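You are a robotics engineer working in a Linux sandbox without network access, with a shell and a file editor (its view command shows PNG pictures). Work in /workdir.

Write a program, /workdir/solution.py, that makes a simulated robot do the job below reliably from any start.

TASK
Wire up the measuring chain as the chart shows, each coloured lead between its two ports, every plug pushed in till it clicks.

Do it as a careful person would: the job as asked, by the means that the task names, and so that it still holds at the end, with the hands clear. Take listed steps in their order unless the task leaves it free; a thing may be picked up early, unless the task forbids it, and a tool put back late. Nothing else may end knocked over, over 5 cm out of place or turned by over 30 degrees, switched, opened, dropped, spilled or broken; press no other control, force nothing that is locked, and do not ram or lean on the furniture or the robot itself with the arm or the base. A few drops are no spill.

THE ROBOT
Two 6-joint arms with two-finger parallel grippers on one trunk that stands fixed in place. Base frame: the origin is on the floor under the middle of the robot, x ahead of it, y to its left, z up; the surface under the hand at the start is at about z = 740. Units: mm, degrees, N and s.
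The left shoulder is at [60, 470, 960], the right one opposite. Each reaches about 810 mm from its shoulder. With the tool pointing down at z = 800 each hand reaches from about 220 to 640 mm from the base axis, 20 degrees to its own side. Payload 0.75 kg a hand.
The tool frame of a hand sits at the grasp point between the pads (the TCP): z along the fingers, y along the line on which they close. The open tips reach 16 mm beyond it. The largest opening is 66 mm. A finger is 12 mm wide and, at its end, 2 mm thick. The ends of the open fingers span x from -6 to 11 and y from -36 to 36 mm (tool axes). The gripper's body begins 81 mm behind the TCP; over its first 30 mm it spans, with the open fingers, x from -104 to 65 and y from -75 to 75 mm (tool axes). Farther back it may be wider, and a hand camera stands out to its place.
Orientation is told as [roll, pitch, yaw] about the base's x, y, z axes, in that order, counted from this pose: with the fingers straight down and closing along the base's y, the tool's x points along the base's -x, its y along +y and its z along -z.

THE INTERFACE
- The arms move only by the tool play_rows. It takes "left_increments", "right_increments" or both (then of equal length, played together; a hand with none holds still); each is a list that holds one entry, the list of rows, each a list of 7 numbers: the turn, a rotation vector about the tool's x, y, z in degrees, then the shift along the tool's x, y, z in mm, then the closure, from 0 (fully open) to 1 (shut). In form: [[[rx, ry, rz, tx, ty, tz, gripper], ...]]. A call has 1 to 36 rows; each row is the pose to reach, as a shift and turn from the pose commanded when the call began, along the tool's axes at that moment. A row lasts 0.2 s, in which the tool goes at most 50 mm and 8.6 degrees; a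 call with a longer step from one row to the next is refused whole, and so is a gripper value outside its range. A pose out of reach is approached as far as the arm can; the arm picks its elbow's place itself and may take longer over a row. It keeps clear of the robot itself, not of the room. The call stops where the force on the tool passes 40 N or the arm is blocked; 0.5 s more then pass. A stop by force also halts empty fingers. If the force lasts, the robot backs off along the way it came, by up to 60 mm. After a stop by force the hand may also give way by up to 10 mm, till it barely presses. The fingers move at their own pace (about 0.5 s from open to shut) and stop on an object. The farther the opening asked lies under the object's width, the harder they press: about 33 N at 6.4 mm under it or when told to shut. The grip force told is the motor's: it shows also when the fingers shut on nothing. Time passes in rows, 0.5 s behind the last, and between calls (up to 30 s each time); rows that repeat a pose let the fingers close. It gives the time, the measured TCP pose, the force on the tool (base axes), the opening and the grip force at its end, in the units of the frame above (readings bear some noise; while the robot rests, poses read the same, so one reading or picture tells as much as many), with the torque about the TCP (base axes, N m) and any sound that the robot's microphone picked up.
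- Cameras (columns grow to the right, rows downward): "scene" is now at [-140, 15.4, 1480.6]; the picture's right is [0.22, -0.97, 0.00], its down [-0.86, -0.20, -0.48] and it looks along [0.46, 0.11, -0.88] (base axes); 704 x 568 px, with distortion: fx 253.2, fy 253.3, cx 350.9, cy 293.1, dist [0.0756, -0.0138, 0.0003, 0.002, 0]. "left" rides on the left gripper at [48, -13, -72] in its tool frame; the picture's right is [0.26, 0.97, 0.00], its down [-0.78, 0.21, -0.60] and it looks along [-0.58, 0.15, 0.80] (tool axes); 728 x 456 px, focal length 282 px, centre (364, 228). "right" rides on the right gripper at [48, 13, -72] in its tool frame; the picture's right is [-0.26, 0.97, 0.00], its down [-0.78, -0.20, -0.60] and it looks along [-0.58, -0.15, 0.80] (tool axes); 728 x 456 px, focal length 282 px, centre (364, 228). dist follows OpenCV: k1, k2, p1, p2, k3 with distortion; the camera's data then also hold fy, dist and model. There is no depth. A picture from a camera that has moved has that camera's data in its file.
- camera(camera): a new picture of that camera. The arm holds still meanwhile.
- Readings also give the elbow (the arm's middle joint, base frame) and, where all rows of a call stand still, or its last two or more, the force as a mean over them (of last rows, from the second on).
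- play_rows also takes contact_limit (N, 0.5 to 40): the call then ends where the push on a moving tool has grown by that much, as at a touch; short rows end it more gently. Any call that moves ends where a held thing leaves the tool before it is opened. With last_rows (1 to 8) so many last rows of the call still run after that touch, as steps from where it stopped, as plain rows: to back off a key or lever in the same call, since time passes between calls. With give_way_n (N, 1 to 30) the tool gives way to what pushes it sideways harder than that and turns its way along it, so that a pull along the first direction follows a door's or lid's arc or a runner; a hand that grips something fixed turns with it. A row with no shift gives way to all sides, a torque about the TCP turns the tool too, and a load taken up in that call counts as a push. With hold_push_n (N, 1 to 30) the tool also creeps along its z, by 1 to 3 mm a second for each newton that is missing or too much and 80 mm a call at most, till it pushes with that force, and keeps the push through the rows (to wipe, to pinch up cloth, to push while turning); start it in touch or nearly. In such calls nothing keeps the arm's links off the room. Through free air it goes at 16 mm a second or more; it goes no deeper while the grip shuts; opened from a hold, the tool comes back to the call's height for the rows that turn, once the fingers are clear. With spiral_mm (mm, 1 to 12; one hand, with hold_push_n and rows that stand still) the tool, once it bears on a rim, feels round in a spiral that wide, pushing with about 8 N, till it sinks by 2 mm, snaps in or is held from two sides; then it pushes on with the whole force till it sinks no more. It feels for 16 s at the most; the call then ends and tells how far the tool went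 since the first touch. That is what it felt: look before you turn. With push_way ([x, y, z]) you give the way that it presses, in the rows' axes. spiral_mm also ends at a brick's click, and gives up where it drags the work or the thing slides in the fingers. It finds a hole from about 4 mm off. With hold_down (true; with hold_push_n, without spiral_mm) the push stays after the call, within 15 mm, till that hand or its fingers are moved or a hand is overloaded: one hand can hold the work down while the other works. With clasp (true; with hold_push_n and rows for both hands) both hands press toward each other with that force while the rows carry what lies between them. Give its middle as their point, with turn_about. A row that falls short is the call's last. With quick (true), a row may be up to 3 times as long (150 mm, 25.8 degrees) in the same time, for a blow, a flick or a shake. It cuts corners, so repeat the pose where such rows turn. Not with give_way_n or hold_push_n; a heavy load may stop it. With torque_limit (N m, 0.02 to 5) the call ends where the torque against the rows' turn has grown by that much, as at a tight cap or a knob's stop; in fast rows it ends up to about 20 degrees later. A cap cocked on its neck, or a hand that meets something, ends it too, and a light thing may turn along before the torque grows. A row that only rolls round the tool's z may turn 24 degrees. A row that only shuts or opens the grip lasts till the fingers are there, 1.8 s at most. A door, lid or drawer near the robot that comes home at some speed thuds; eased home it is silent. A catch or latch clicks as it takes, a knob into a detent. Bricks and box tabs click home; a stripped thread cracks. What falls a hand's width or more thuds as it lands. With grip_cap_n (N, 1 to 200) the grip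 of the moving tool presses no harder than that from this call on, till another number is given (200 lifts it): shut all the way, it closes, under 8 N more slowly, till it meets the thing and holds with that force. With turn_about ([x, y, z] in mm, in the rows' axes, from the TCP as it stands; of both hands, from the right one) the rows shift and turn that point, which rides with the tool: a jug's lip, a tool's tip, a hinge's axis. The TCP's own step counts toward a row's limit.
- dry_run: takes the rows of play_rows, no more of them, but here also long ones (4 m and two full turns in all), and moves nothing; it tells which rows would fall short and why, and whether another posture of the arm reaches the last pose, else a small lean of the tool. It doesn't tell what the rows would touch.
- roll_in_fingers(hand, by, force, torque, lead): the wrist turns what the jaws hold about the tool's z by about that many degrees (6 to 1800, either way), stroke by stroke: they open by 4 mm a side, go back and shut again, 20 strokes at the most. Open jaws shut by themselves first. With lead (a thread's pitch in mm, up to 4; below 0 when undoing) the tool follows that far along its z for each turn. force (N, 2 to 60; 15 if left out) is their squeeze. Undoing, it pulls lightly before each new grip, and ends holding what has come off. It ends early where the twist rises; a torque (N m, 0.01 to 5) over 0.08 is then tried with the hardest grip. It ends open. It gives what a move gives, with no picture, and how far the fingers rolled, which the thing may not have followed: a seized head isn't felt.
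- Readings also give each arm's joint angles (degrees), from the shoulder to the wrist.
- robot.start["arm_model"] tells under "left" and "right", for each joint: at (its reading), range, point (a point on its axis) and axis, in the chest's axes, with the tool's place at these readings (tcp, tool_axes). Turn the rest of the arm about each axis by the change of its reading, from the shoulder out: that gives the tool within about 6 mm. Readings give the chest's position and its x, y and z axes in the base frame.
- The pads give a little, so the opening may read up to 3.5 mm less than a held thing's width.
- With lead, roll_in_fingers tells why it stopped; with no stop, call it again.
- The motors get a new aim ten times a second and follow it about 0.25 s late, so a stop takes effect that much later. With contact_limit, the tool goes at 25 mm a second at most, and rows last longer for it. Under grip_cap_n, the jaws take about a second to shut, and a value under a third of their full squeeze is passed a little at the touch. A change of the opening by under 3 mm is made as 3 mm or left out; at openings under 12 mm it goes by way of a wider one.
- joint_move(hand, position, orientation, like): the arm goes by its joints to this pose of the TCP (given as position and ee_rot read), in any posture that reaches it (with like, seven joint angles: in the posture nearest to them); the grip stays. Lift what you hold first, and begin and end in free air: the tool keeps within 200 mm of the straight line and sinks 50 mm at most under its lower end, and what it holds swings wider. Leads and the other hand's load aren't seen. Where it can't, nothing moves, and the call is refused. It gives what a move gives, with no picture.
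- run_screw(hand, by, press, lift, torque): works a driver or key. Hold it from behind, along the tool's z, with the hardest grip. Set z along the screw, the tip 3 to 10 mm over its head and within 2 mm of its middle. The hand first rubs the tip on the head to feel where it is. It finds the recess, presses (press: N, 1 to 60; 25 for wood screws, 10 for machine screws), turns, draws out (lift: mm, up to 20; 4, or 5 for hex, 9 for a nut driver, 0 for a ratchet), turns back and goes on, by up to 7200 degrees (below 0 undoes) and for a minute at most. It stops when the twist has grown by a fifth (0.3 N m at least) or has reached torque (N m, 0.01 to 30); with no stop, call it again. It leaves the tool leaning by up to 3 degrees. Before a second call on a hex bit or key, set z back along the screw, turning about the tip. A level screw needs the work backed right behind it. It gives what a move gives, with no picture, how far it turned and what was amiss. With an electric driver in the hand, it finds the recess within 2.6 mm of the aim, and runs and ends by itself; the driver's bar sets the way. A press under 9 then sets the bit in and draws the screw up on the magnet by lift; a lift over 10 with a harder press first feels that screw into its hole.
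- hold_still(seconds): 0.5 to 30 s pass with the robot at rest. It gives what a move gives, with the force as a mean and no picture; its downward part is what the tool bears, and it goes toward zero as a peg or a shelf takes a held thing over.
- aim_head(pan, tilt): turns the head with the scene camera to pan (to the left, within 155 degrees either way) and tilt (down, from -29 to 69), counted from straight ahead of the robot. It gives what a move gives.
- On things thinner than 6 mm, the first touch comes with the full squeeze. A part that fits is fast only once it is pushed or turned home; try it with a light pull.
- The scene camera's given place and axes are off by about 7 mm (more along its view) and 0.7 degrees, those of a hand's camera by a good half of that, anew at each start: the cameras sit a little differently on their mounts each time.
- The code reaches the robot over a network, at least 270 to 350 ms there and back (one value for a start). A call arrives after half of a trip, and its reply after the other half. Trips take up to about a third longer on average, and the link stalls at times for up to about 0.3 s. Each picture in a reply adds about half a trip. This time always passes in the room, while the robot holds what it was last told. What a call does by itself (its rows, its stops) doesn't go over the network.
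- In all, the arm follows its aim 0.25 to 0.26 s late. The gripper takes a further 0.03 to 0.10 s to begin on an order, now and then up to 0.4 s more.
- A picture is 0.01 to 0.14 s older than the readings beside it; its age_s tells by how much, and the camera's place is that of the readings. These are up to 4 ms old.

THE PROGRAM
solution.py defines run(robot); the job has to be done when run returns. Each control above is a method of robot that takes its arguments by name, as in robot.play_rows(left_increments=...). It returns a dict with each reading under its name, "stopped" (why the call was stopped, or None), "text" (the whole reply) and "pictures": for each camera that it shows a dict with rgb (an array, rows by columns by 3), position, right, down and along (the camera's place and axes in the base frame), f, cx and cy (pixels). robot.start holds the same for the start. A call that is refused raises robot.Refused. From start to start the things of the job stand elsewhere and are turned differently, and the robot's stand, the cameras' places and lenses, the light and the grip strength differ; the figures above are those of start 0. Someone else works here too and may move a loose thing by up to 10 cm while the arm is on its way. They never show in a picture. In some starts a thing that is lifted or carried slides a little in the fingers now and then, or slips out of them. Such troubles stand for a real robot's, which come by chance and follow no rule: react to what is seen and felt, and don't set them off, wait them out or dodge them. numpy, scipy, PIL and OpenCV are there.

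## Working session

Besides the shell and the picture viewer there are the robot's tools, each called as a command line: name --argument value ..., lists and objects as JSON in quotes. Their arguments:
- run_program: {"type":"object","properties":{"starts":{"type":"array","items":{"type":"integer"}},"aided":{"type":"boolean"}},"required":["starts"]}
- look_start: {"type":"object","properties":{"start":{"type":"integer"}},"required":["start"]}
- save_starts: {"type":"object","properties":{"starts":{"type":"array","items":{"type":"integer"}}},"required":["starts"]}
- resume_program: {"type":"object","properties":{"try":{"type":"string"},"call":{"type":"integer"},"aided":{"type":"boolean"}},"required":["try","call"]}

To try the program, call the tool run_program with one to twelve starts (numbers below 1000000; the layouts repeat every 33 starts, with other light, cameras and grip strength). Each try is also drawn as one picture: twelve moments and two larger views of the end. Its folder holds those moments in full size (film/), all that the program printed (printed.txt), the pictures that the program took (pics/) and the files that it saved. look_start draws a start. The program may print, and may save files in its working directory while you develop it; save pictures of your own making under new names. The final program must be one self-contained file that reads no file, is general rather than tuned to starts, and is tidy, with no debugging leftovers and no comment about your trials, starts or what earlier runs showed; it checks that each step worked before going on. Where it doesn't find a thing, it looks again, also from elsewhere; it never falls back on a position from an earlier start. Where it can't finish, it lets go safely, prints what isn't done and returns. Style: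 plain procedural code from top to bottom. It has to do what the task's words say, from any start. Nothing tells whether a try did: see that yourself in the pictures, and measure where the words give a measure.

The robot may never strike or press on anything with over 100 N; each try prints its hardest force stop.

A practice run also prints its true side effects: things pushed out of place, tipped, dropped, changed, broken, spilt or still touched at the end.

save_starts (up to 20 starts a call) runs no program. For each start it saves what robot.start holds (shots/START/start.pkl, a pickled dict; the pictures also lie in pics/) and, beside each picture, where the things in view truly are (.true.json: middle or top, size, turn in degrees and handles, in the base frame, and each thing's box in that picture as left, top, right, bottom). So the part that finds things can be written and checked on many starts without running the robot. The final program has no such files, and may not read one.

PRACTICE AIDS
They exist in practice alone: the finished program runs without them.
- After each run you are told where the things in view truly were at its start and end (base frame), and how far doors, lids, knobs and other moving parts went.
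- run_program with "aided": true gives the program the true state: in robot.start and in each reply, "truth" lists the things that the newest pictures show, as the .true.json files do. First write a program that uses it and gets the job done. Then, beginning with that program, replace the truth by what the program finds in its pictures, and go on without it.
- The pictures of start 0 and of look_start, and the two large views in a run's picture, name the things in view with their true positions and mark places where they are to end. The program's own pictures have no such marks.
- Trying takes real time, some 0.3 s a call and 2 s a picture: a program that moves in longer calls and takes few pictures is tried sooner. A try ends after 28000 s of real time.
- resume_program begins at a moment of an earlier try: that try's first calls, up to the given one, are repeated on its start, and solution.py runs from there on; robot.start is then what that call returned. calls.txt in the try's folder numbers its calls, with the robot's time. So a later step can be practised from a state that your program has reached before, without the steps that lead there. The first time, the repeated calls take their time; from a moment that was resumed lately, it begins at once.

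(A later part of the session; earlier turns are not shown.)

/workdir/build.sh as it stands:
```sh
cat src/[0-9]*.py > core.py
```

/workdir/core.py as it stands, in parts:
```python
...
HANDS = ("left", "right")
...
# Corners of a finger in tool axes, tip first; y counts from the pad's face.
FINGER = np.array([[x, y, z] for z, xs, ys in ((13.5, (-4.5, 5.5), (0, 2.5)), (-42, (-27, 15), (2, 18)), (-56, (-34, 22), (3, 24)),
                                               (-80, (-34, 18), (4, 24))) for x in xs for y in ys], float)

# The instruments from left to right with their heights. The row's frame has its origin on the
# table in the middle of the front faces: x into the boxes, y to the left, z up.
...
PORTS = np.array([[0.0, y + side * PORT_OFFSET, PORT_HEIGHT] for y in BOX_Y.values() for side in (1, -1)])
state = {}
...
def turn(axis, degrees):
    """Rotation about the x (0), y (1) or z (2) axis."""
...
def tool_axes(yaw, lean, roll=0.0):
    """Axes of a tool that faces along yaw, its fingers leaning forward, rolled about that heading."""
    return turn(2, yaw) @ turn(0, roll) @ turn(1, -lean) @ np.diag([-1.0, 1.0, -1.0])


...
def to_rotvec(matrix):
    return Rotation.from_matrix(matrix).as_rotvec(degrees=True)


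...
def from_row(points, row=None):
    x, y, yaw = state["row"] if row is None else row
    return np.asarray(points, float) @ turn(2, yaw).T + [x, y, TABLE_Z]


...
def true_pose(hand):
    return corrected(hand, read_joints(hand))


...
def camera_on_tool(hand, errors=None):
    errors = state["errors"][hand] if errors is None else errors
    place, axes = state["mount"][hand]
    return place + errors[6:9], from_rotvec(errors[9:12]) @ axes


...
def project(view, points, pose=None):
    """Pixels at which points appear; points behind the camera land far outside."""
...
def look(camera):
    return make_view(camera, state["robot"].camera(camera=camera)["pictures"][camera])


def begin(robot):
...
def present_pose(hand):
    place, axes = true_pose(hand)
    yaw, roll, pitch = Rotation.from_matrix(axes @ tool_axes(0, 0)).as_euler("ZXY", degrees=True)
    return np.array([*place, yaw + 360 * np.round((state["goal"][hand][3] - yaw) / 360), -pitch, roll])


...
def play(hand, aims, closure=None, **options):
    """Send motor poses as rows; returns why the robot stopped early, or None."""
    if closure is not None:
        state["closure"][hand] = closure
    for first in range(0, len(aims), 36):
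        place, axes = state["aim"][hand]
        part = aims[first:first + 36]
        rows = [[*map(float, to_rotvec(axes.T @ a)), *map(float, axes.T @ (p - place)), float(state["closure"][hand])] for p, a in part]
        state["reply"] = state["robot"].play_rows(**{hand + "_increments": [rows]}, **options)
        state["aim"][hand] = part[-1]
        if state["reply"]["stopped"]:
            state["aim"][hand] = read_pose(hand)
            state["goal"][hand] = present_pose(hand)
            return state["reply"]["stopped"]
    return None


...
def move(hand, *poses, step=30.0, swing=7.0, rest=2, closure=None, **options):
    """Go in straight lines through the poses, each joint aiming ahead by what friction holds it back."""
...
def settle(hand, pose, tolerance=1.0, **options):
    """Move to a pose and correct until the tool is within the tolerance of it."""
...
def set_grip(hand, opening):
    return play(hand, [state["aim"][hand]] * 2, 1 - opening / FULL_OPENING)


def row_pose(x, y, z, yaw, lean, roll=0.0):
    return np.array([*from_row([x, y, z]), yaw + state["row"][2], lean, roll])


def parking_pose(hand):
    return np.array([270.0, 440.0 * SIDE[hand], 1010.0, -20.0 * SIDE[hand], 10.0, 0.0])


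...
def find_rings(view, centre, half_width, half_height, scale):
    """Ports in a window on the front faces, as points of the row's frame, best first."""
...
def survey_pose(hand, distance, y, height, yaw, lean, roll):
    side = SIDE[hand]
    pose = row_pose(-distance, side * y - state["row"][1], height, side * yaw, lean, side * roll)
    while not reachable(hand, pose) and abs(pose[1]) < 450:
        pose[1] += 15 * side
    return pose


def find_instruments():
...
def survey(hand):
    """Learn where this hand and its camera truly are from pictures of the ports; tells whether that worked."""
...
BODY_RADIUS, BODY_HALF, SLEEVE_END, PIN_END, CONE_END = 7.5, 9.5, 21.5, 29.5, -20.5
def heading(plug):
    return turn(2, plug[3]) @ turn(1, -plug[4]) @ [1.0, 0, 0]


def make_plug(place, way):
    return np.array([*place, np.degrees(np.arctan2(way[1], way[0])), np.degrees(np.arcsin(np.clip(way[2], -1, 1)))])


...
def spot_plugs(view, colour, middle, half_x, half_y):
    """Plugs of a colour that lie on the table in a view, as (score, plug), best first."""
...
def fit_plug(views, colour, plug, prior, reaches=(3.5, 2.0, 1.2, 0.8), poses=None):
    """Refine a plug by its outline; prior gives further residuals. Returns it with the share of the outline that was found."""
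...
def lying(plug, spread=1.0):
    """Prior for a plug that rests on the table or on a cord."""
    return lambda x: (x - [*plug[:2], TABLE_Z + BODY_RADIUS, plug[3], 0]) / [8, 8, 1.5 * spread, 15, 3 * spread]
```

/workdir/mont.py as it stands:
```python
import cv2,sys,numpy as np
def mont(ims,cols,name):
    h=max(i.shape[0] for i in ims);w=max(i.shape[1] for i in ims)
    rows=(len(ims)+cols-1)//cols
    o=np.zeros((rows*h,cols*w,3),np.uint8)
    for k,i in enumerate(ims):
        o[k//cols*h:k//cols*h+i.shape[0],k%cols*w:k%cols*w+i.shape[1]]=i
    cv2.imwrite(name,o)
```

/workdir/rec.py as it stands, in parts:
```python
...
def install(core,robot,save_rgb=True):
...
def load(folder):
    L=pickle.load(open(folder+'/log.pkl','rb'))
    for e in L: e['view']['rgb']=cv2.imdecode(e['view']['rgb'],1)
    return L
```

View /workdir/v/a.png

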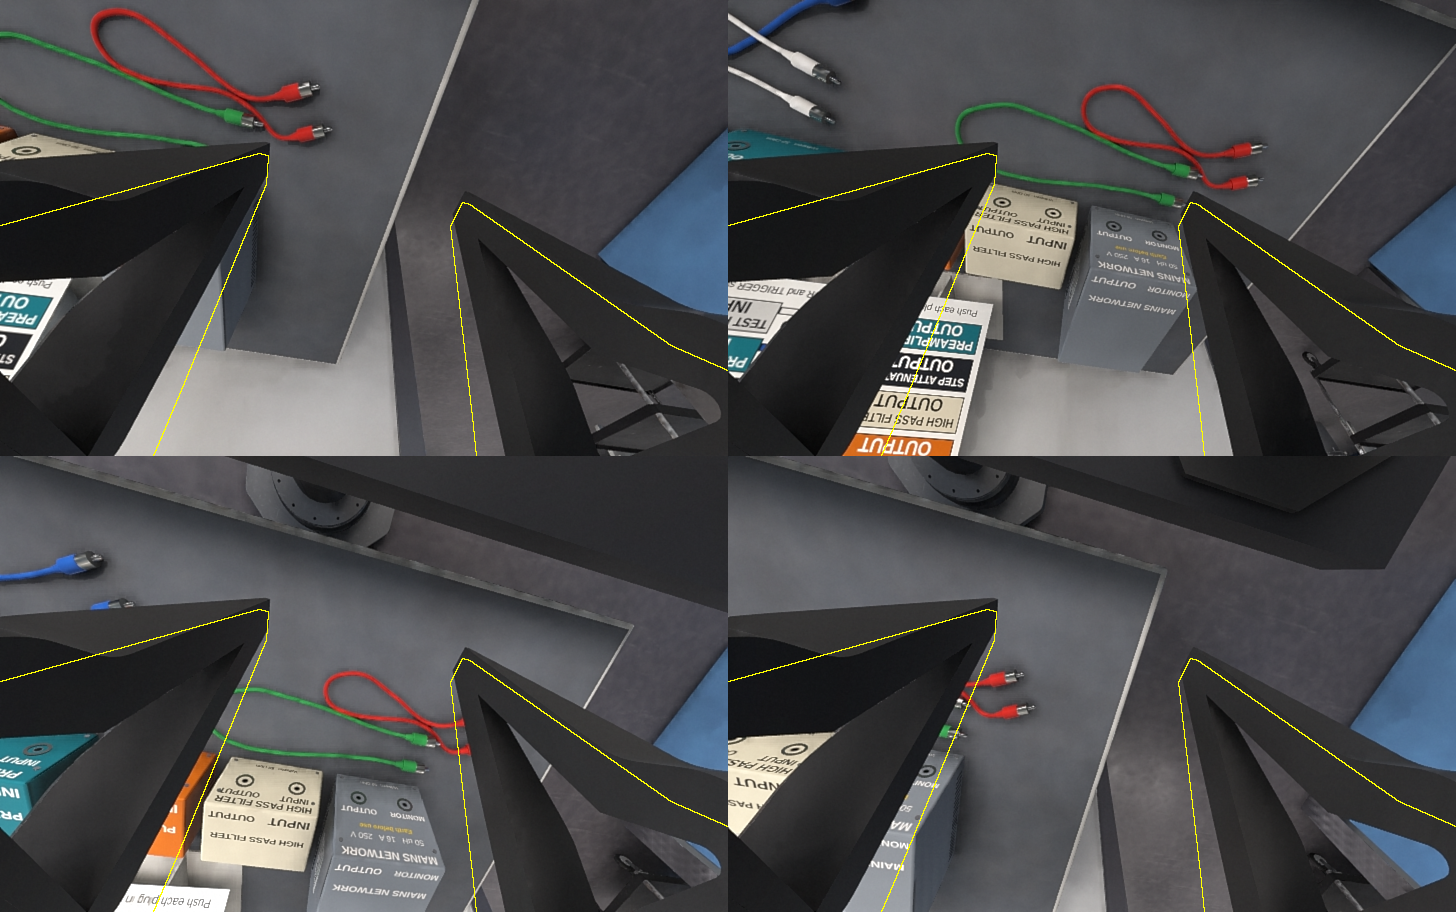

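```bash
cd /workdir && cat > t3.py <<'E'
import rec,core,sys,time
from core import *
from mont import mont
np.set_printoptions(suppress=True,linewidth=190,precision=1)
ims=[];E=[]
for s in(0,22,24,10):
    L=rec.load(f'runs/007_start{s}');state.update(L[-1]['state']);state['grey']={}
    for k in (-9,-5):
        v=L[k]['view'];im=cv2.resize((255*(v['rgb'][...,::-1]/255.)**0.6).astype(np.uint8),None,fx=2,fy=2,interpolation=cv2.INTER_CUBIC)
        print(s,v['camera'],state['errors'][v['camera']],v['opening'])
        for side in(1,-1):
          for P,c in ((FINGER[:4],(0,255,255)),(np.array([[x,y,16] for x in(-6,6) for y in(0,2)]),(0,0,255))):
            for p in project(v,(P+[0,v['opening']/2,0])*[1,side,1],camera_on_tool(v['camera'])): cv2.circle(im,tuple(((p+.5)*2-.5).round().astype(int)),2,c,-1)
        ims.append(im[220:520,400:1060])
mont(ims,2,'v/a.png')
E
python3 t3.py
```

```text
0 left [-1.3  0.6  0.1  4.4  0.8  2.4  1.9  0.1 -3.4 -0.2 -0.1  0.  -0.3 -2.3  1.4] 65.9
0 right [ 0.8 -0.2 -0.1 -2.9  1.4  0.5 -1.1  0.1 -6.2  0.   0.4 -0.   0.1  2.5 -4.4] 65.9
22 left [ 0.1  0.3 -0.4 -1.9 -2.   0.8 -3.1 -2.3  2.5 -0.  -0.   0.1 -0.3  0.9 -1.6] 65.9
22 right [-0.8 -0.1  0.2  0.5  0.5  2.  -0.2  4.4 -1.2 -0.3  0.2 -0.1  0.7 -0.7 -1.7] 65.9
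24 left [-1.4 -0.2 -0.4  3.1 -1.1  1.   0.6  0.6  0.2  0.2 -0.  -0.  -0.4 -1.3 -6.9] 66.0
24 right [ 0.4  0.8 -0.6 -2.2 -0.2  4.  -2.8  1.4  2.8  0.3 -0.2 -0.   0.1  1.   1.4] 66.0
10 left [ 0.5 -0.  -0.  -1.4 -0.5  3.8  3.8  4.9 -1.1 -0.1  0.2 -0.1  0.7  0.5 -1.5] 65.9
10 right [ 0.1 -0.  -0.3 -0.2 -0.4 -1.1  1.5  1.1 -1.8 -0.1 -0.5 -0.   0.8 -0.1 -4.3] 65.9
```

View /workdir/v/a.png

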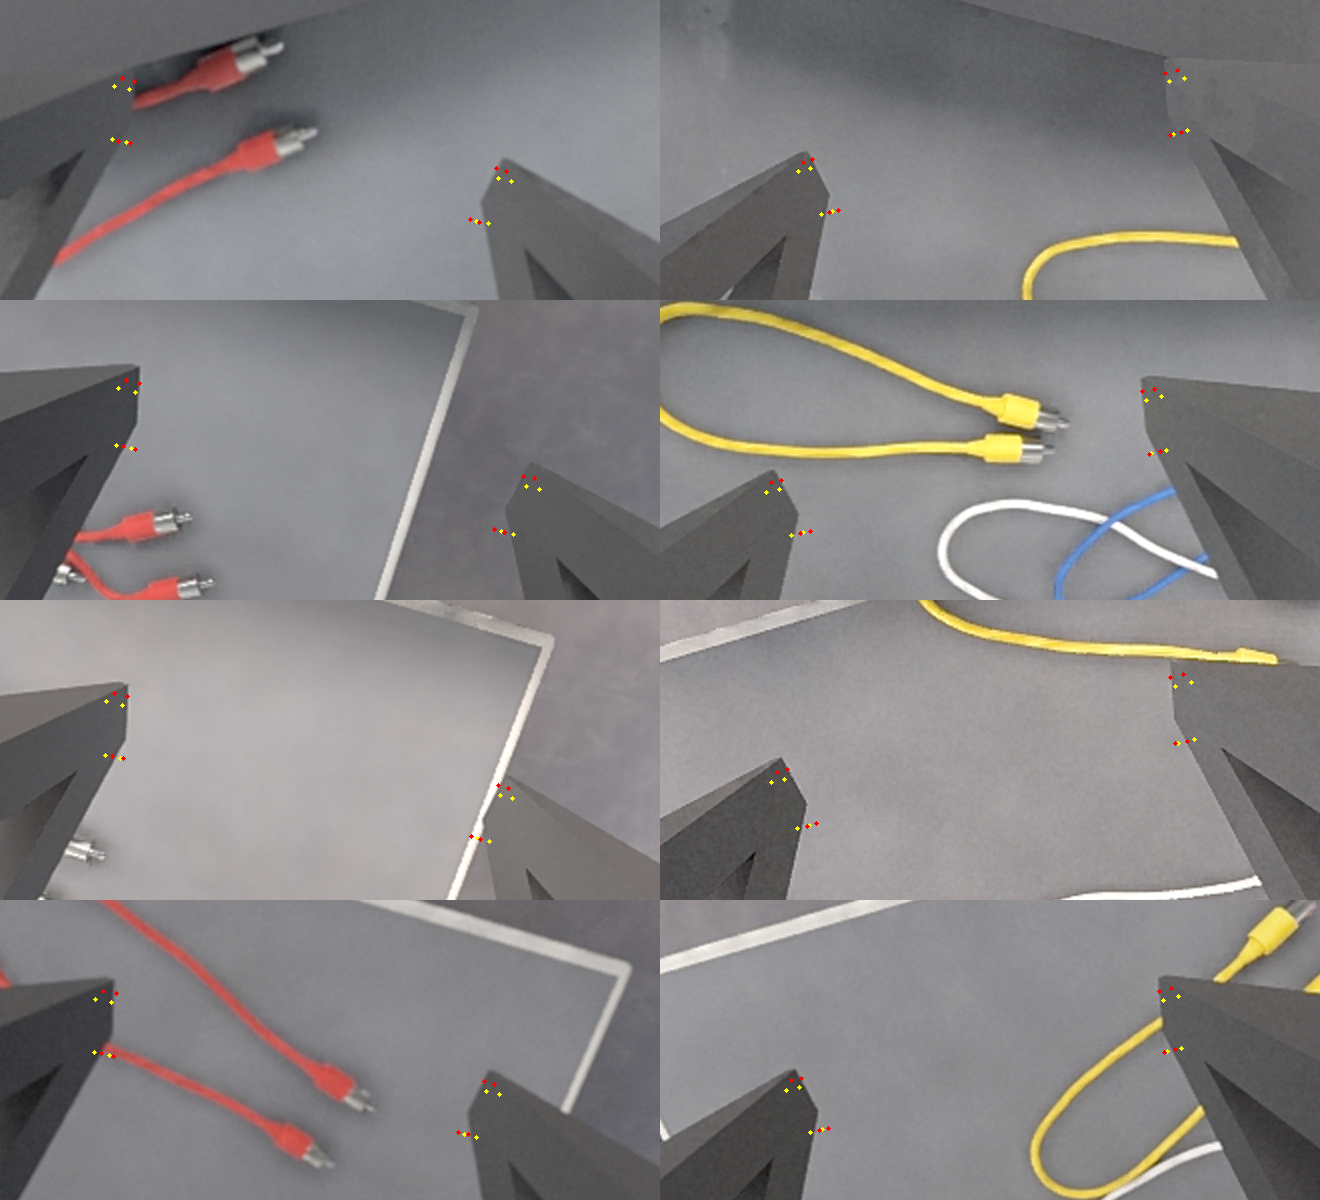

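```bash
cd /workdir && cat > t4.py <<'E'
import rec,core,sys,time
from core import *
np.set_printoptions(suppress=True,linewidth=190,precision=1)
D={(22,-9):[((139,66),(530,163)),((138,125),(505,212))],(10,-9):[((113,80),(490,171)),((112,137),(468,212))],(0,-5):[((808-660,152),(1166-660,58)),((829-660,196),(1167-660,115))],
(22,-5):[((776-660,170),(1142-660,77)),((798-660,214),(1147-660,135))],(24,-5):[((783-660,159),(1170-660,60)),((806-660,203),(1175-660,120))],(10,-5):[((796-660,169),(1158-660,76)),((818-660,212),(1162-660,132))]}
for (s,k),pp in D.items():
    L=rec.load(f'runs/007_start{s}');state.update(L[-1]['state']);v=L[k]['view']
    for a,b in pp:
        px=(np.array([a,b])+[400,220]+.5)/2-.5
        f=lambda x:(project(v,np.array([[x[0],x[1]-33,x[2]],[x[0],x[1]+33,x[2]]]),camera_on_tool(v['camera']))-px).ravel()
        r=least_squares(f,[0,0,15]);print(s,v['camera'],r.x,r.fun,end=' | ')
    print()
E
python3 t4.py
```

```text
22 left [ 8.7 -0.2 15.9] [-0.   0.2  0.1 -0.2] | 22 left [-1.7  0.2 16.1] [-0.1  0.6  0.1 -0.6] | 
10 left [ 8.6 -0.2 15.2] [ 0. -0. -0.  0.] | 10 left [-1.6 -0.1 15.8] [ 0.3 -1.3 -0.3  1.4] | 
0 right [ 8.4  0.3 15.4] [-0.3 -1.3  0.3  1.2] | 0 right [-2.1 -0.2 15.9] [-0.1 -0.6  0.1  0.5] | 
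22 right [ 8.4  0.2 15.9] [-0.1 -0.6  0.1  0.5] | 22 right [-1.7 -0.2 15.4] [ 0.1  0.6 -0.1 -0.5] | 
24 right [ 8.3  0.2 16.3] [-0.3 -1.   0.2  0.9] | 24 right [-1.4  0.2 15.8] [ 0.1  0.4 -0.1 -0.4] | 
10 right [ 8.4  0.1 16. ] [-0.2 -1.   0.2  0.9] | 10 right [-1.8 -0.1 15.8] [-0.  -0.1  0.   0.1] | 
```

```bash
cd /workdir && python3 - <<'E'
import re
s=open('src/10_base.py').read()
a=s.index('FINGER = np.array');b=s.index('# The instruments from left')
s=s[:a]+'''FINGER = np.array([[x, y, z] for z, xs, ys in ((16, (-1.7, 8.5), (0, 2.2)), (-39.5, (-24, 18.5), (2, 18)), (-53.5, (-31, 25), (3, 24)),
                                               (-78, (-31, 21), (4, 24))) for x in xs for y in ys], float)

'''+s[b:]
open('src/10_base.py','w').write(s)
E
sh build.sh
cat > solution.py <<'E'
import sys; sys.path.insert(0,'/workdir')
import core,rec
from core import *
def grip_offset(lean):
    # plug middle in the frame of heading, from the TCP
    a=tool_axes(0,lean);tip=FINGER[:4]@a.T
    return np.array([tip[:,0].mean()-0.5,0,tip[:,2].min()+6.3])
def hold_pose(plug,lean,roll=0):
    off=turn(2,plug[3])@turn(0,roll)@grip_offset(lean)
    return np.array([*(plug[:3]-off),plug[3],lean,roll])
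def run(robot):
    robot,last,save=rec.install(vars(core),robot)
    begin(robot)
    for h in HANDS: move(h,parking_pose(h))
    print(find_instruments(),state['row'])
    h='left'
    print(survey(h),state['row'],state['errors'][h],state['reply']['time'])
    last['tag']='over'
    move(h,survey_pose(h,150,380,260,0,0,0));v=core.look(h)
    P=[]
    for sc,p in spot_plugs(v,'red',from_row([-150,0,0]),150,560):
        q,ql=fit_plug([v],'red',p,lying(p))
        if sc>.85 and ql>.85:P.append(q)
    print(P)
    plug=max(P,key=lambda p:p[0]);L=32
    g=hold_pose(plug,L)
    last['tag']='pre'
    up=np.array([0,0,1.,0,0,0])
    move(h,g+120*up,g+45*up,closure=1-30/66);v=core.look(h)
    plug,ql=fit_plug([v],'red',plug,lying(plug));print(plug,ql)
    g=hold_pose(plug,L)
    print(settle(h,g+15*up,step=10),present_pose(h)-g);v=core.look(h)
    print(fit_plug([v],'red',plug,lying(plug)))
    print(move(h,g,step=4),present_pose(h)-g,state['reply']['left_force']);v=core.look(h)
    print(fit_plug([v],'red',plug,lying(plug)))
    set_grip(h,0);print(state['reply']['text']);v=core.look(h)
    plug,ql=fit_plug([v],'red',plug,lying(plug));print(plug,ql,present_pose(h)-g)
    p,a=true_pose(h);inh=(a.T@(plug[:3]-p),a.T@heading(plug));print('in hand',inh)
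    def refit():
        v=core.look(h);p,a=true_pose(h)
        pl=make_plug(p+a@inh[0],a@inh[1]);q,ql=fit_plug([v],'red',pl,lambda x:(x-pl)/[2,2,2,5,5])
        print('  refit',a.T@(q[:3]-p),a.T@heading(q),ql,state['reply'][h+'_width']);return v
    last['tag']='held'
    move(h,g+40*up,step=15);refit()
    port=PORTS[1]
    def at(d): # pin tip d before the face
        return hold_pose(make_plug(from_row(port-[PIN_END+d,0,0]),turn(2,state['row'][2])[:,0]),L)
    print(move(h,g+70*up,at(50)+30*up,at(50)),present_pose(h)-at(50));v=refit()
    print(settle(h,at(15),step=8),present_pose(h)-at(15));v=refit()
    print('ring',find_rings(v,port,15,15,3.0),port)
    for d in range(6,-32,-3):
        st=move(h,at(d),step=3)
        r=state['reply'];print(d,st,present_pose(h)-at(0),r[h+'_force'],r[h+'_width'],[(k,x) for k,x in r.items() if 'sound' in k or 'hear' in k], r['text'][:150] if st else '')
        if d%6==0: refit()
        if st:break
    print(r['text'],list(r))
    refit()
    move(h,state['goal'][h]*0+present_pose(h));set_grip(h,30);core.look(h)
    move(h,at(20)+40*up);core.look(h)
    move(h,row_pose(-70,port[1]-60,70,50,30));core.look(h)
    core.look('scene')
    save()
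E
```

```text
(no output)
```

run_program --starts '[0]' --aided true

```text
start 0: the program ran to its end; ended at 144 s after 82 calls; force stops 0; side effects: none; picture: runs/008_start0/film.png
truly, at the start (base frame, mm): red coaxial lead middle [231.0, 223.0, 743.0]; red coaxial plug middle [236.0, 349.0, 747.0], turned 98.0 degrees; yellow coaxial lead middle [303.0, -257.0, 743.0]; yellow coaxial plug middle [247.0, -156.0, 747.0], turned 48.0 degrees; yellow coaxial plug middle [290.0, -144.0, 747.0], turned -174.0 degrees; green coaxial lead middle [397.0, 210.0, 743.0]; green coaxial plug middle [374.0, 365.0, 747.0], turned 169.0 degrees; green coaxial plug middle [418.0, 367.0, 747.0], turned 83.0 degrees; blue coaxial lead middle [267.0, -16.0, 743.0]; blue coaxial plug middle [240.0, 95.0, 747.0], turned 129.0 degrees; blue coaxial plug middle [284.0, 97.0, 747.0], turned 152.0 degrees; white coaxial lead middle [399.0, -216.0, 743.0]; white coaxial plug middle [354.0, -99.0, 747.0], turned 160.0 degrees; white coaxial plug middle [390.0, -90.0, 747.0], turned 35.0 degrees; wiring chart middle [685.0, 26.0, 898.0], turned -84.0 degrees
truly, at the end (base frame, mm): red coaxial lead middle [231.0, 223.0, 743.0]; red coaxial plug middle [236.0, 349.0, 747.0], turned 98.0 degrees; yellow coaxial lead middle [303.0, -257.0, 743.0]; yellow coaxial plug middle [247.0, -156.0, 747.0], turned 48.0 degrees; yellow coaxial plug middle [290.0, -144.0, 747.0], turned -174.0 degrees; green coaxial lead middle [397.0, 210.0, 743.0]; green coaxial plug middle [374.0, 365.0, 747.0], turned 169.0 degrees; green coaxial plug middle [418.0, 367.0, 747.0], turned 83.0 degrees; blue coaxial lead middle [267.0, -16.0, 743.0]; blue coaxial plug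 middle [240.0, 95.0, 747.0], turned 129.0 degrees; blue coaxial plug middle [284.0, 97.0, 747.0], turned 152.0 degrees; white coaxial lead middle [399.0, -216.0, 743.0]; white coaxial plug middle [354.0, -99.0, 747.0], turned 160.0 degrees; white coaxial plug middle [390.0, -90.0, 747.0], turned 35.0 degrees; filament spool middle [330.0, -880.0, 961.0], turned -180.0 degrees; wiring chart middle [685.0, 26.0, 898.0], turned -84.0 degrees
8.9    85.38  -42.52    2.02   -6.28] [-4.0, 3.1, 0.1] 0.0 [] 
-6 None [ -65.86 -130.74   85.82  -42.15    1.82   -6.26] [-3.2, 2.1, 0.8] 0.0 [] 
  refit [11.42  3.51 96.63] [-0.69  0.65  0.33] 0.0 0.0
-9 None [ -64.08 -132.58   85.79  -42.17    1.92   -6.24] [-5.0, 3.4, 0.6] 0.0 [] 
-12 None [ -64.63 -132.9    84.28  -42.92    1.78   -6.23] [-3.1, 1.8, -0.4] 0.0 [] 
  refit [11.42  3.51 96.63] [-0.69  0.65  0.33] 0.0 0.0
-15 None [ -58.76 -136.11   86.56  -42.33    1.9    -6.21] [-4.5, 3.7, 0.1] 0.0 [] 
-18 None [ -57.27 -138.05   86.15  -41.95    1.94   -6.35] [-3.9, 3.7, 1.3] 0.0 [] 
  refit [11.42  3.51 96.63] [-0.69  0.65  0.33] 0.0 0.0
-21 None [ -55.88 -141.2    86.77  -42.49    2.16   -6.5 ] [-4.2, 2.7, 2.1] 0.0 [] 
-24 None [ -56.01 -139.5    84.    -42.36    1.27   -6.2 ] [-2.8, 1.5, 2.1] 0.0 [] 
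  refit [11.42  3.51 96.63] [-0.69  0.65  0.33] 0.0 0.0
-27 None [ -50.96 -144.06   87.37  -42.07    1.97   -6.55] [-4.1, 2.8, 1.3] 0.0 [] 
-30 None [ -48.01 -146.49   88.29  -42.34    2.02   -6.35] [-4.3, 5.0, 1.0] 0.0 [] 
  refit [13.5   5.37 97.  ] [-0.66  0.67  0.33] 0.030303030303030304 0.0
time: 129.9
left_position: [365.1, 198.0, 886.3]
left_ee_rot: [-12.8, -34.5, -28.4]
left_force: [-4.3, 5.0, 1.0]
left_mean force: [-4.08, 3.8, 0.25]
left_wrist_torque: [0.0, -0.05, 0.0]
left_width: 0.0
left_gripper_force: 25.5
left_joint angles: [38.2, 3.3, 0.0, 130.9, 35.7, 12.2, -27.0]
left_elbow: [119.9, 422.0, 1256.1]
right_position: [266.6, -441.0, 1009.9]
right_ee_rot: [0.8, -10.7, 19.6]
right_force: [0.3, 0.5, 0.2]
right_mean force: [0.36, -0.42, -0.08]
right_wrist_torque: [0.01, -0.01, -0.01]
right_width: 65.9
right_gripper_force: 0.1
right_joint angles: [4.6, -35.3, 0.0, 131.6, 3.7, 73.7, -15.9]
right_elbow: [-65.0, -480.1, 1239.1]
left joints allow a turn about the tool's z of: [150.0, -200.0]
chest position: [0.2, -0.1, 960.0]
chest axes: [[1.0, 0.0, 0.0], [0.0, 1.0, 0.0], [0.0, 0.0, 1.0]]
head pan, tilt: [0.0, 50.0] ['stopped', 'text', 'time', 'left_position', 'left_ee_rot', 'left_force', 'left_mean force', 'left_wrist_torque', 'left_width', 'left_gripper_force', 'left_joint angles', 'left_elbow', 'right_position', 'right_ee_rot', 'right_force', 'right_mean force', 'right_wrist_torque', 'right_width', 'right_gripper_force', 'right_joint angles', 'right_elbow', "left joints allow a turn about the tool's z of", 'chest position', 'chest axes', 'head pan, tilt', 'truth', 'pictures']
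  refit [11.4   3.1  96.68] [-0.69  0.64  0.33] 0.030303030303030304 0.0
```

```bash
cd /workdir && head -60 runs/008_start0/printed.txt | cut -c1-220; cat runs/008_start0/calls.txt | sed -n 30,60p | cut -c1-150
```

```text
True [435.5  22.5   0. ]
True [442.68  24.94   0.51] [-0.9   0.64  0.1   4.41  0.83  2.39  1.81  0.22 -3.33 -0.19 -0.08  0.01 -0.45 -0.15  1.42] 68.3
[array([232.55, 347.23, 747.52,  98.54,   1.22])]
[232.99 346.9  745.54  98.59   1.6 ] 1.0
None [-20.3  -20.38  80.2  -41.59  -5.88  -3.48]
(array([232.91, 346.73, 745.78,  97.42,  -1.99]), 1.0)
None [-20.29 -20.68  80.3  -41.59  -5.88  -3.48] [-1.2, 2.3, 1.8]
(array([232.97, 346.98, 745.6 ,  97.4 ,  -1.42]), 1.0)
time: 87.6
left_position: [206.0, 318.6, 834.3]
left_ee_rot: [-4.4, -22.6, 65.4]
left_force: [-0.9, 2.9, 1.5]
left_mean force: [-0.75, 2.84, 1.67]
left_wrist_torque: [0.01, 0.02, -0.03]
left_width: 0.0
left_gripper_force: 25.8
left_joint angles: [65.0, -0.1, 0.0, 143.8, -26.1, 51.0, 148.6]
left_elbow: [85.1, 416.0, 1260.0]
right_position: [266.6, -441.0, 1009.8]
right_ee_rot: [0.9, -10.7, 19.6]
right_force: [0.4, 0.3, -0.3]
right_mean force: [0.56, -0.21, -0.06]
right_wrist_torque: [-0.03, -0.03, 0.0]
right_width: 65.9
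right_gripper_force: 0.1
right_joint angles: [4.6, -35.3, 0.0, 131.6, 3.7, 73.7, -15.9]
right_elbow: [-64.0, -480.1, 1239.0]
left joints allow a turn about the tool's z of: [320.0, -20.0]
chest position: [0.2, -0.1, 960.0]
chest axes: [[1.0, 0.0, 0.0], [0.0, 1.0, 0.0], [0.0, 0.0, 1.0]]
head pan, tilt: [0.0, 50.0]
[232.89 346.73 745.63  97.2   -1.89] 1.0 [-20.22 -20.88  80.19 -41.53  -5.97  -3.58]
in hand (array([11.42,  3.51, 96.63]), array([-0.69,  0.65,  0.33]))
  refit [11.42  3.51 96.63] [-0.69  0.65  0.33] 0.0 0.0
None [-55.99 -92.94  84.04 -42.58   2.43  -6.05]
  refit [11.42  3.51 96.63] [-0.69  0.65  0.33] 0.0 0.0
None [ -66.74 -115.26   82.02  -42.72    1.66   -5.96]
  refit [11.42  3.51 96.63] [-0.69  0.65  0.33] 0.0 0.0
ring [array([  0.  , 319.27,  40.63])] [  0. 319.  40.]
6 None [ -74.94 -122.74   84.95  -42.38    2.15   -6.32] [-3.6, 3.3, 0.8] 0.0 [] 
  refit [11.42  3.51 96.63] [-0.69  0.65  0.33] 0.0 0.0
3 None [ -73.36 -125.35   84.87  -42.41    1.98   -6.58] [-4.8, 4.3, 0.7] 0.0 [] 
0 None [ -72.74 -123.73   82.52  -42.55    1.54   -5.89] [-4.5, 3.0, -0.6] 0.0 [] 
  refit [11.42  3.51 96.63] [-0.69  0.65  0.33] 0.0 0.0
-3 None [ -68.4  -128.9    85.38  -42.52    2.02   -6.28] [-4.0, 3.1, 0.1] 0.0 [] 
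-6 None [ -65.86 -130.74   85.82  -42.15    1.82   -6.26] [-3.2, 2.1, 0.8] 0.0 [] 
  refit [11.42  3.51 96.63] [-0.69  0.65  0.33] 0.0 0.0
-9 None [ -64.08 -132.58   85.79  -42.17    1.92   -6.24] [-5.0, 3.4, 0.6] 0.0 [] 
-12 None [ -64.63 -132.9    84.28  -42.92    1.78   -6.23] [-3.1, 1.8, -0.4] 0.0 [] 
  refit [11.42  3.51 96.63] [-0.69  0.65  0.33] 0.0 0.0
-15 None [ -58.76 -136.11   86.56  -42.33    1.9    -6.21] [-4.5, 3.7, 0.1] 0.0 [] 
-18 None [ -57.27 -138.05   86.15  -41.95    1.94   -6.35] [-3.9, 3.7, 1.3] 0.0 [] 
  refit [11.42  3.51 96.63] [-0.69  0.65  0.33] 0.0 0.0
-21 None [ -55.88 -141.2    86.77  -42.49    2.16   -6.5 ] [-4.2, 2.7, 2.1] 0.0 [] 
-24 None [ -56.01 -139.5    84.    -42.36    1.27   -6.2 ] [-2.8, 1.5, 2.1] 0.0 [] 
  refit [11.42  3.51 96.63] [-0.69  0.65  0.33] 0.0 0.0
-27 None [ -50.96 -144.06   87.37  -42.07    1.97   -6.55] [-4.1, 2.8, 1.3] 0.0 [] 
-30 None [ -48.01 -146.49   88.29  -42.34    2.02   -6.35] [-4.3, 5.0, 1.0] 0.0 [] 
  refit [13.5   5.37 97.  ] [-0.66  0.67  0.33] 0.030303030303030304 0.0
time: 129.9
30 64.2 s camera
31 68.3 s play_rows
32 70.7 s play_rows
33 71.0 s camera
34 76.5 s play_rows
35 76.8 s camera
36 78.9 s play_rows
37 80.4 s play_rows
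38 82.0 s play_rows
39 83.5 s play_rows
40 83.9 s camera
41 85.3 s play_rows
42 85.7 s camera
43 87.6 s play_rows
44 88.0 s camera
45 90.2 s play_rows
46 90.6 s camera
47 95.5 s play_rows
48 96.0 s camera
49 98.6 s play_rows
50 100.1 s play_rows
51 101.6 s play_rows
52 103.3 s play_rows
53 103.7 s camera
54 105.9 s play_rows
55 106.3 s camera
56 108.2 s play_rows
57 109.8 s play_rows
58 110.1 s camera
59 112.2 s play_rows
60 113.9 s play_rows
```

View /workdir/runs/008_start0/film.png

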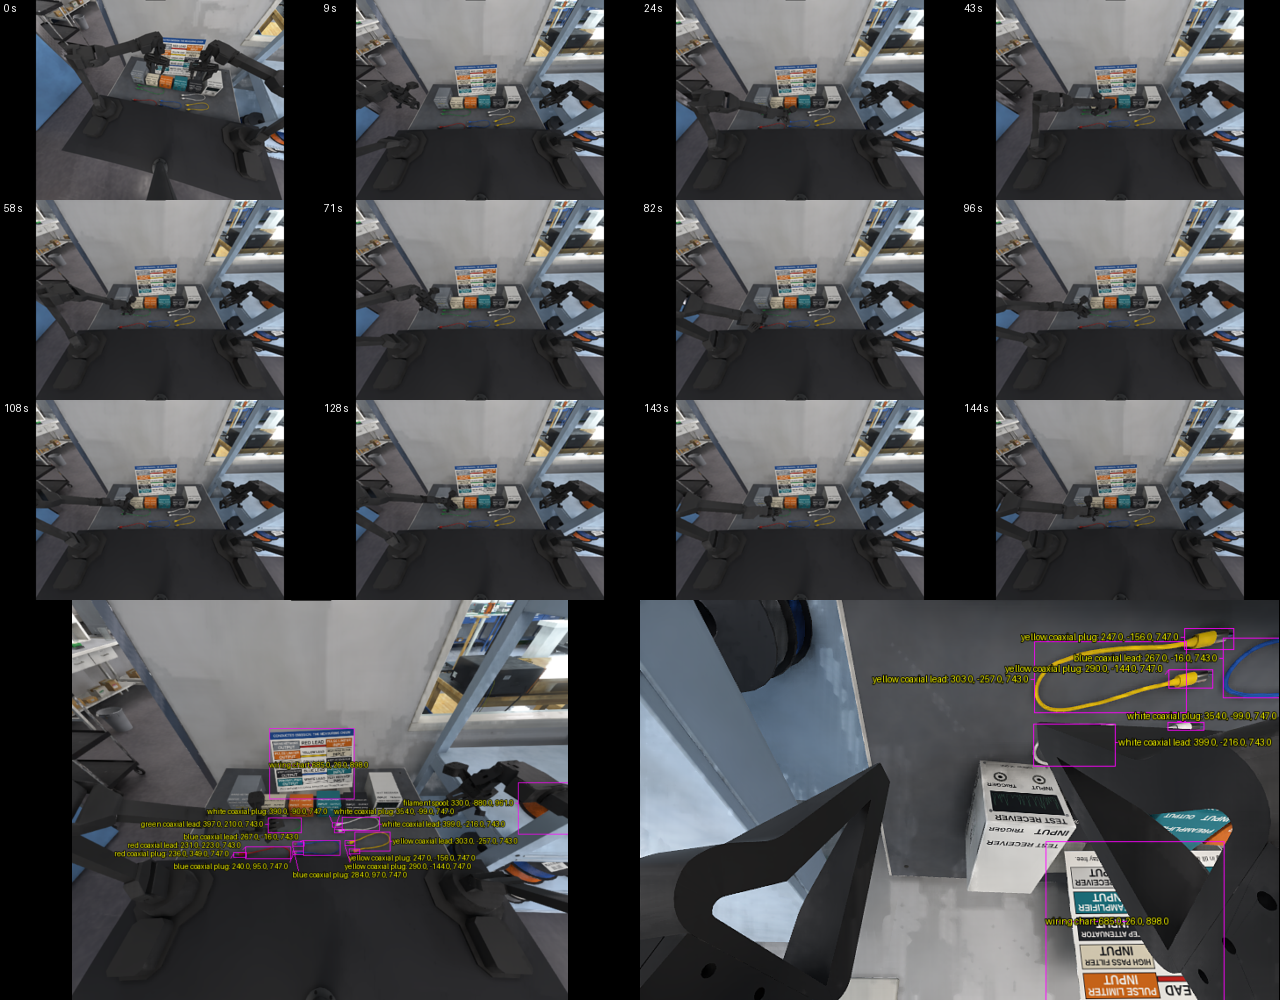

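```bash
cd /workdir && python3 - <<'E'
import rec
L=rec.load('runs/008_start0')
for e in L[14:19]:
    print(e['call'],e['tag'],e['reply']['stopped']);print('\n'.join(l for l in e['reply']['text'].split('\n') if not l.startswith(('right','chest','head'))));print(e['state']['goal']['left'])
E
cat design.py | head -70
```

```text
33 over None
time: 70.7
left_position: [259.8, 332.2, 968.6]
left_ee_rot: [-6.5, -3.3, -24.0]
left_force: [-3.4, 2.9, -2.5]
left_mean force: [-3.52, 2.87, -2.35]
left_wrist_torque: [-0.05, -0.04, -0.02]
left_width: 65.9
left_gripper_force: 0.0
left_joint angles: [29.6, -21.9, 0.0, 130.1, 6.6, 68.0, 3.1]
left_elbow: [11.0, 497.9, 1261.0]
left joints allow a turn about the tool's z of: [170.0, -170.0]
[2.89551846e+02 3.78662561e+02 1.00000000e+03 5.05590498e-01
 0.00000000e+00 0.00000000e+00]
35 pre None
time: 76.5
left_position: [204.4, 330.6, 855.2]
left_ee_rot: [-3.5, -23.1, 64.4]
left_force: [-0.6, 4.3, 0.7]
left_wrist_torque: [-0.11, -0.03, -0.15]
left_width: 30.0
left_gripper_force: 0.0
left_joint angles: [64.0, -5.7, 0.0, 144.5, -24.6, 55.7, 144.3]
left_elbow: [72.8, 443.1, 1264.1]
left hand out of reach, approached as far as the arm can: row 18 (row 18: the arm would meet the robot's body; short by 9.0 mm and 8.0 degrees)
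left joints allow a turn about the tool's z of: [320.0, -30.0]
[233.30229658 342.19225849 804.28918084  98.54426908  32.
   0.        ]
40 pre None
time: 83.5
left_position: [205.9, 319.1, 834.3]
left_ee_rot: [-4.3, -22.7, 65.3]
left_force: [-1.4, 1.8, 2.3]
left_mean force: [-0.68, 3.05, 1.54]
left_wrist_torque: [0.04, 0.06, 0.01]
left_width: 30.0
left_gripper_force: 0.1
left_joint angles: [65.0, -0.1, 0.0, 143.8, -26.1, 51.0, 148.5]
left_elbow: [85.2, 417.1, 1260.0]
left joints allow a turn about the tool's z of: [110.0, -20.0]
[233.74852924 341.85828599 772.31324274  98.5883191   32.
   0.        ]
42 pre None
time: 85.3
left_position: [205.9, 318.8, 834.4]
left_ee_rot: [-4.3, -22.7, 65.3]
left_force: [-1.2, 2.3, 1.8]
left_wrist_torque: [0.02, 0.04, -0.01]
left_width: 30.0
left_gripper_force: 0.0
left_joint angles: [65.0, -0.1, 0.0, 143.8, -26.1, 51.0, 148.5]
left_elbow: [85.2, 417.1, 1260.0]
left hand out of reach, approached as far as the arm can: row 1 (row 1: the arm would meet the robot's body; short by 3.0 mm and 0.0 degrees)
left joints allow a turn about the tool's z of: [100.0, 0.0]
[233.74852924 341.85828599 757.31324274  98.5883191   32.
   0.        ]
44 pre None
time: 87.6
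left_position: [206.0, 318.6, 834.3]
left_ee_rot: [-4.4, -22.6, 65.4]
left_force: [-0.9, 2.9, 1.5]
left_mean force: [-0.75, 2.84, 1.67]
left_wrist_torque: [0.01, 0.02, -0.03]
left_width: 0.0
left_gripper_force: 25.8
left_joint angles: [65.0, -0.1, 0.0, 143.8, -26.1, 51.0, 148.6]
left_elbow: [85.1, 416.0, 1260.0]
left joints allow a turn about the tool's z of: [320.0, -20.0]
[233.74852924 341.85828599 757.31324274  98.5883191   32.
   0.        ]
# choose survey poses by linearised covariance
import pickle,types
from core import *
np.set_printoptions(suppress=True,linewidth=170,precision=2)
st=pickle.load(open('shots/0/start.pkl','rb'));begin(types.SimpleNamespace(start=st))
masks=pickle.load(open('runs/005_start0/sfm.pkl','rb'))['masks']
h='left';mask=cv2.erode(masks[h],np.ones((15,15)))
rng=np.random.default_rng(0)
def jac(f):
    z=f(np.zeros(15));return np.array([(f(np.eye(15)[i]*.01)-z).ravel()/.01 for i in range(15)]).T
rows=[np.array([445,20,0.]),np.array([445,-120,0.]),np.array([560,-90,0.]),np.array([560,30,0.])]
C=[]
while len(C)<1500:
    y,x,z,yaw,lean,roll=rng.choice(range(100,400,25)),-rng.choice([60,90,120,150]),rng.choice([50,80,110,140,170,200]),rng.choice(range(-60,75,15)),rng.choice([0,15,30,45]),rng.choice([-20,0,20])
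    I=[]
    for row in rows:
        state['row']=row;pose=np.array([row[0]+x,y,740+z,yaw,lean,roll],float)
        corners=np.array([[a,b,c] for a in(-104,65) for b in(-75,75) for c in(-81,-111)])@tool_axes(*pose[3:]).T+pose[:3]
        if not reachable(h,pose,4) or pose_joints(h,pose)[4]<20 or corners[:,2].min()<790 or np.any((corners[:,0]>row[0]-35)&(corners[:,2]<905)): break
        v=dict(camera=h,joints=pose_joints(h,pose),f=282.4,dist=None,centre=np.array([363.5,227.5]),rgb=np.zeros((456,728,3)))
        n=[k for k in ports_in_sight(v) if sample(mask,project(v,from_row(PORTS[k:k+1])))[0]>200]
        if len(n)<2: break
        J=jac(lambda e:project(v,from_row(PORTS[n]),camera_pose(v,e)))/(.3*len(n)**.25);I.append(J.T@J)
    else: C.append(((x,y,z,yaw,lean,roll),np.array(I)))
T=[]
for p in([250,350,757,90,30,0],[400,150,757,90,30,0],[420,400,757,110,20,0],[350,100,757,0,30,0],[350,250,757,-90,20,0],[480,100,785,0,35,0]):
    q=pose_joints(h,np.array(p,float));T.append(jac(lambda e:corrected(h,q,e)[0]));T.append(jac(lambda e:camera_on_tool(h,e)[0]))
T=np.vstack(T);A=np.array([np.diag(1/ERROR_SPREAD**2)]*4);sel=[]
cost=lambda A:np.mean([np.sqrt(np.trace(T@np.linalg.solve(a,T.T))/len(T)) for a in A])
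for k in range(12):
    i=min((i for i in range(len(C)) if i not in sel),key=lambda i:cost(A+C[i][1]));sel.append(i);A=A+C[i][1];print([int(v) for v in C[i][0]],round(cost(A),2))
print(np.sqrt(np.diag(np.linalg.inv(A[0]))))
```

```bash
cd /workdir && cat > solution.py <<'E'
import sys; sys.path.insert(0,'/workdir')
import core,rec,re,pickle
from core import *
def dry(hand,poses):
    place,axes=state['aim'][hand]
    rows=[[*map(float,to_rotvec(axes.T@tool_axes(*p[3:]))),*map(float,axes.T@(p[:3]-place)),0.55] for p in poses]
    return state['robot'].dry_run(**{hand+'_increments':[rows]})
def run(robot):
    robot,last,save=rec.install(vars(core),robot)
    begin(robot)
    for h in HANDS: move(h,parking_pose(h))
    out=[]
    for h,y in(('left',340),('left',470),('left',180),('right',-250)):
      for z in(757,800,860):
        for yaw,lean,roll in((90,0,0),(90,30,0),(90,30,15),(90,30,-15),(90,45,0),(60,30,0),(120,30,0),(0,0,0),(0,30,0),(0,-30,0),(-90,30,0),(90,-20,0)):
            if z>757 and (y!=340 or (yaw,lean,roll) not in((90,0,0),(0,0,0),(90,30,0))):continue
            P=[np.array([330,y,900,yaw/2,lean,roll],float),np.array([330,y,900,yaw,lean,roll],float)]+[np.array([x,y,z,yaw,lean,roll],float) for x in range(340,136,-6)]
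            r=dry(h,P)
            if not out: print(r)
            out.append((h,P,r['text']))
            print(h,y,z,yaw,lean,roll,r['text'][:230].replace('\n',' | '))
    pickle.dump(out,open('dry.pkl','wb'))
    print('.'*3000)
E
```

```text
(no output)
```

run_program --starts '[0]' --aided true

```text
start 0: the program ran to its end; ended at 29 s after 56 calls; force stops 0; side effects: none; picture: runs/009_start0/film.png
truly, at the start (base frame, mm): red coaxial lead middle [231.0, 223.0, 743.0]; red coaxial plug middle [236.0, 349.0, 747.0], turned 98.0 degrees; yellow coaxial lead middle [303.0, -257.0, 743.0]; yellow coaxial plug middle [247.0, -156.0, 747.0], turned 48.0 degrees; yellow coaxial plug middle [290.0, -144.0, 747.0], turned -174.0 degrees; green coaxial lead middle [397.0, 210.0, 743.0]; green coaxial plug middle [374.0, 365.0, 747.0], turned 169.0 degrees; green coaxial plug middle [418.0, 367.0, 747.0], turned 83.0 degrees; blue coaxial lead middle [267.0, -16.0, 743.0]; blue coaxial plug middle [240.0, 95.0, 747.0], turned 129.0 degrees; blue coaxial plug middle [284.0, 97.0, 747.0], turned 152.0 degrees; white coaxial lead middle [399.0, -216.0, 743.0]; white coaxial plug middle [354.0, -99.0, 747.0], turned 160.0 degrees; white coaxial plug middle [390.0, -90.0, 747.0], turned 35.0 degrees; wiring chart middle [685.0, 26.0, 898.0], turned -84.0 degrees
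truly, at the end (base frame, mm): red coaxial lead middle [231.0, 223.0, 743.0]; red coaxial plug middle [236.0, 349.0, 747.0], turned 98.0 degrees; yellow coaxial lead middle [303.0, -257.0, 743.0]; yellow coaxial plug middle [247.0, -156.0, 747.0], turned 48.0 degrees; yellow coaxial plug middle [290.0, -144.0, 747.0], turned -174.0 degrees; green coaxial lead middle [397.0, 210.0, 743.0]; green coaxial plug middle [374.0, 365.0, 747.0], turned 169.0 degrees; green coaxial plug middle [418.0, 367.0, 747.0], turned 83.0 degrees; blue coaxial lead middle [267.0, -16.0, 743.0]; blue coaxial plug middle [240.0, 95.0, 747.0], turned 129.0 degrees; blue coaxial plug middle [284.0, 97.0, 747.0], turned 152.0 degrees; white coaxial lead middle [399.0, -216.0, 743.0]; white coaxial plug middle [354.0, -99.0, 747.0], turned 160.0 degrees; white coaxial plug middle [390.0, -90.0, 747.0], turned 35.0 degrees
..............................................................................................................................................................................................................................................................................................................................................................................................................................................................................................................................................................................................................................................................................................................................................................................................................................................................................................................................................................................................................................................................................................................................................................................................................................................................................................................................................................................................................................................................................................................................................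.....................................................................................................................................................................................................................................................................................................................................................................................................................................................................................................................................................................................................................................................................................................................................................................................................................................................................................................................................................................................................................................................
```

```bash
cd /workdir && head -c 2500 runs/009_start0/printed.txt
```

```text
{'stopped': None, 'text': "left hand would fall short: row 19, 20, 21, 22, 23, 24, 25, 26, 27, 28, 29, 30, 31, 32, 33, 34, 35, 36 (row 19: the arm would meet the robot's body; short by 6.0 mm and 0.0 degrees; no clear posture reaches the last pose from here)", 'left hand would fall short': "row 19, 20, 21, 22, 23, 24, 25, 26, 27, 28, 29, 30, 31, 32, 33, 34, 35, 36 (row 19: the arm would meet the robot's body; short by 6.0 mm and 0.0 degrees; no clear posture reaches the last pose from here)", 'truth': [{'name': 'red coaxial lead', 'centre': [231.0, 223.0, 743.0], 'corners': [[219.0, 138.0, 743.0], [259.0, 143.0, 742.0], [239.0, 327.0, 747.0], [196.0, 321.0, 747.0]], 'top_z': 747.0}, {'name': 'red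 coaxial plug', 'centre': [236.0, 349.0, 747.0], 'size': [15.0, 15.0, 50.0], 'yaw': 98.0, 'tilt': 90, 'foot_top_z': [740.0, 755.0]}, {'name': 'yellow coaxial lead', 'centre': [303.0, -257.0, 743.0], 'corners': [[302.0, -331.0, 743.0], [345.0, -316.0, 743.0], [297.0, -165.0, 747.0], [254.0, -178.0, 747.0]], 'top_z': 747.0}, {'name': 'yellow coaxial plug', 'centre': [247.0, -156.0, 747.0], 'size': [15.0, 15.0, 50.0], 'yaw': 48.0, 'tilt': 90, 'foot_top_z': [740.0, 755.0]}, {'name': 'yellow coaxial plug', 'centre': [290.0, -144.0, 747.0], 'size': [15.0, 15.0, 50.0], 'yaw': -174.0, 'tilt': 90, 'foot_top_z': [740.0, 755.0]}, {'name': 'green coaxial lead', 'centre': [397.0, 210.0, 743.0], 'corners': [[377.0, 98.0, 743.0], [417.0, 99.0, 743.0], [418.0, 344.0, 747.0], [374.0, 343.0, 747.0]], 'top_z': 747.0}, {'name': 'green coaxial plug', 'centre': [374.0, 365.0, 747.0], 'size': [15.0, 15.0, 50.0], 'yaw': 169.0, 'tilt': 90, 'foot_top_z': [740.0, 755.0]}, {'name': 'green coaxial plug', 'centre': [418.0, 367.0, 747.0], 'size': [15.0, 15.0, 50.0], 'yaw': 83.0, 'tilt': 90, 'foot_top_z': [740.0, 755.0]}, {'name': 'blue coaxial lead', 'centre': [267.0, -16.0, 743.0], 'corners': [[253.0, -89.0, 742.0], [294.0, -86.0, 743.0], [285.0, 74.0, 747.0], [241.0, 72.0, 747.0]], 'top_z': 747.0}, {'name': 'blue coaxial plug', 'centre': [240.0, 95.0, 747.0], 'size': [15.0, 15.0, 50.0], 'yaw': 129.0, 'tilt': 90, 'foot_top_z': [740.0, 755.0]}, {'name': 'blue coaxial plug', 'centre': [284.0, 97.0, 747.0], 'size': [15.0, 15.0, 50.0], 'yaw': 152.0, 'tilt': 90, 'foot_top_z': [740.0, 755.0]}, {'name': 'white coaxial lead', 'centre': [399.0, -216.0, 743.0], 'corners': [[395.0, -301.0, 743.0], [436.0, -294.0, 742.0], [395.0, -112.0, 747.0], [359.0, -121.0, 747.0]], 'top_z': 747.0}, {'name': 'white coa
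```

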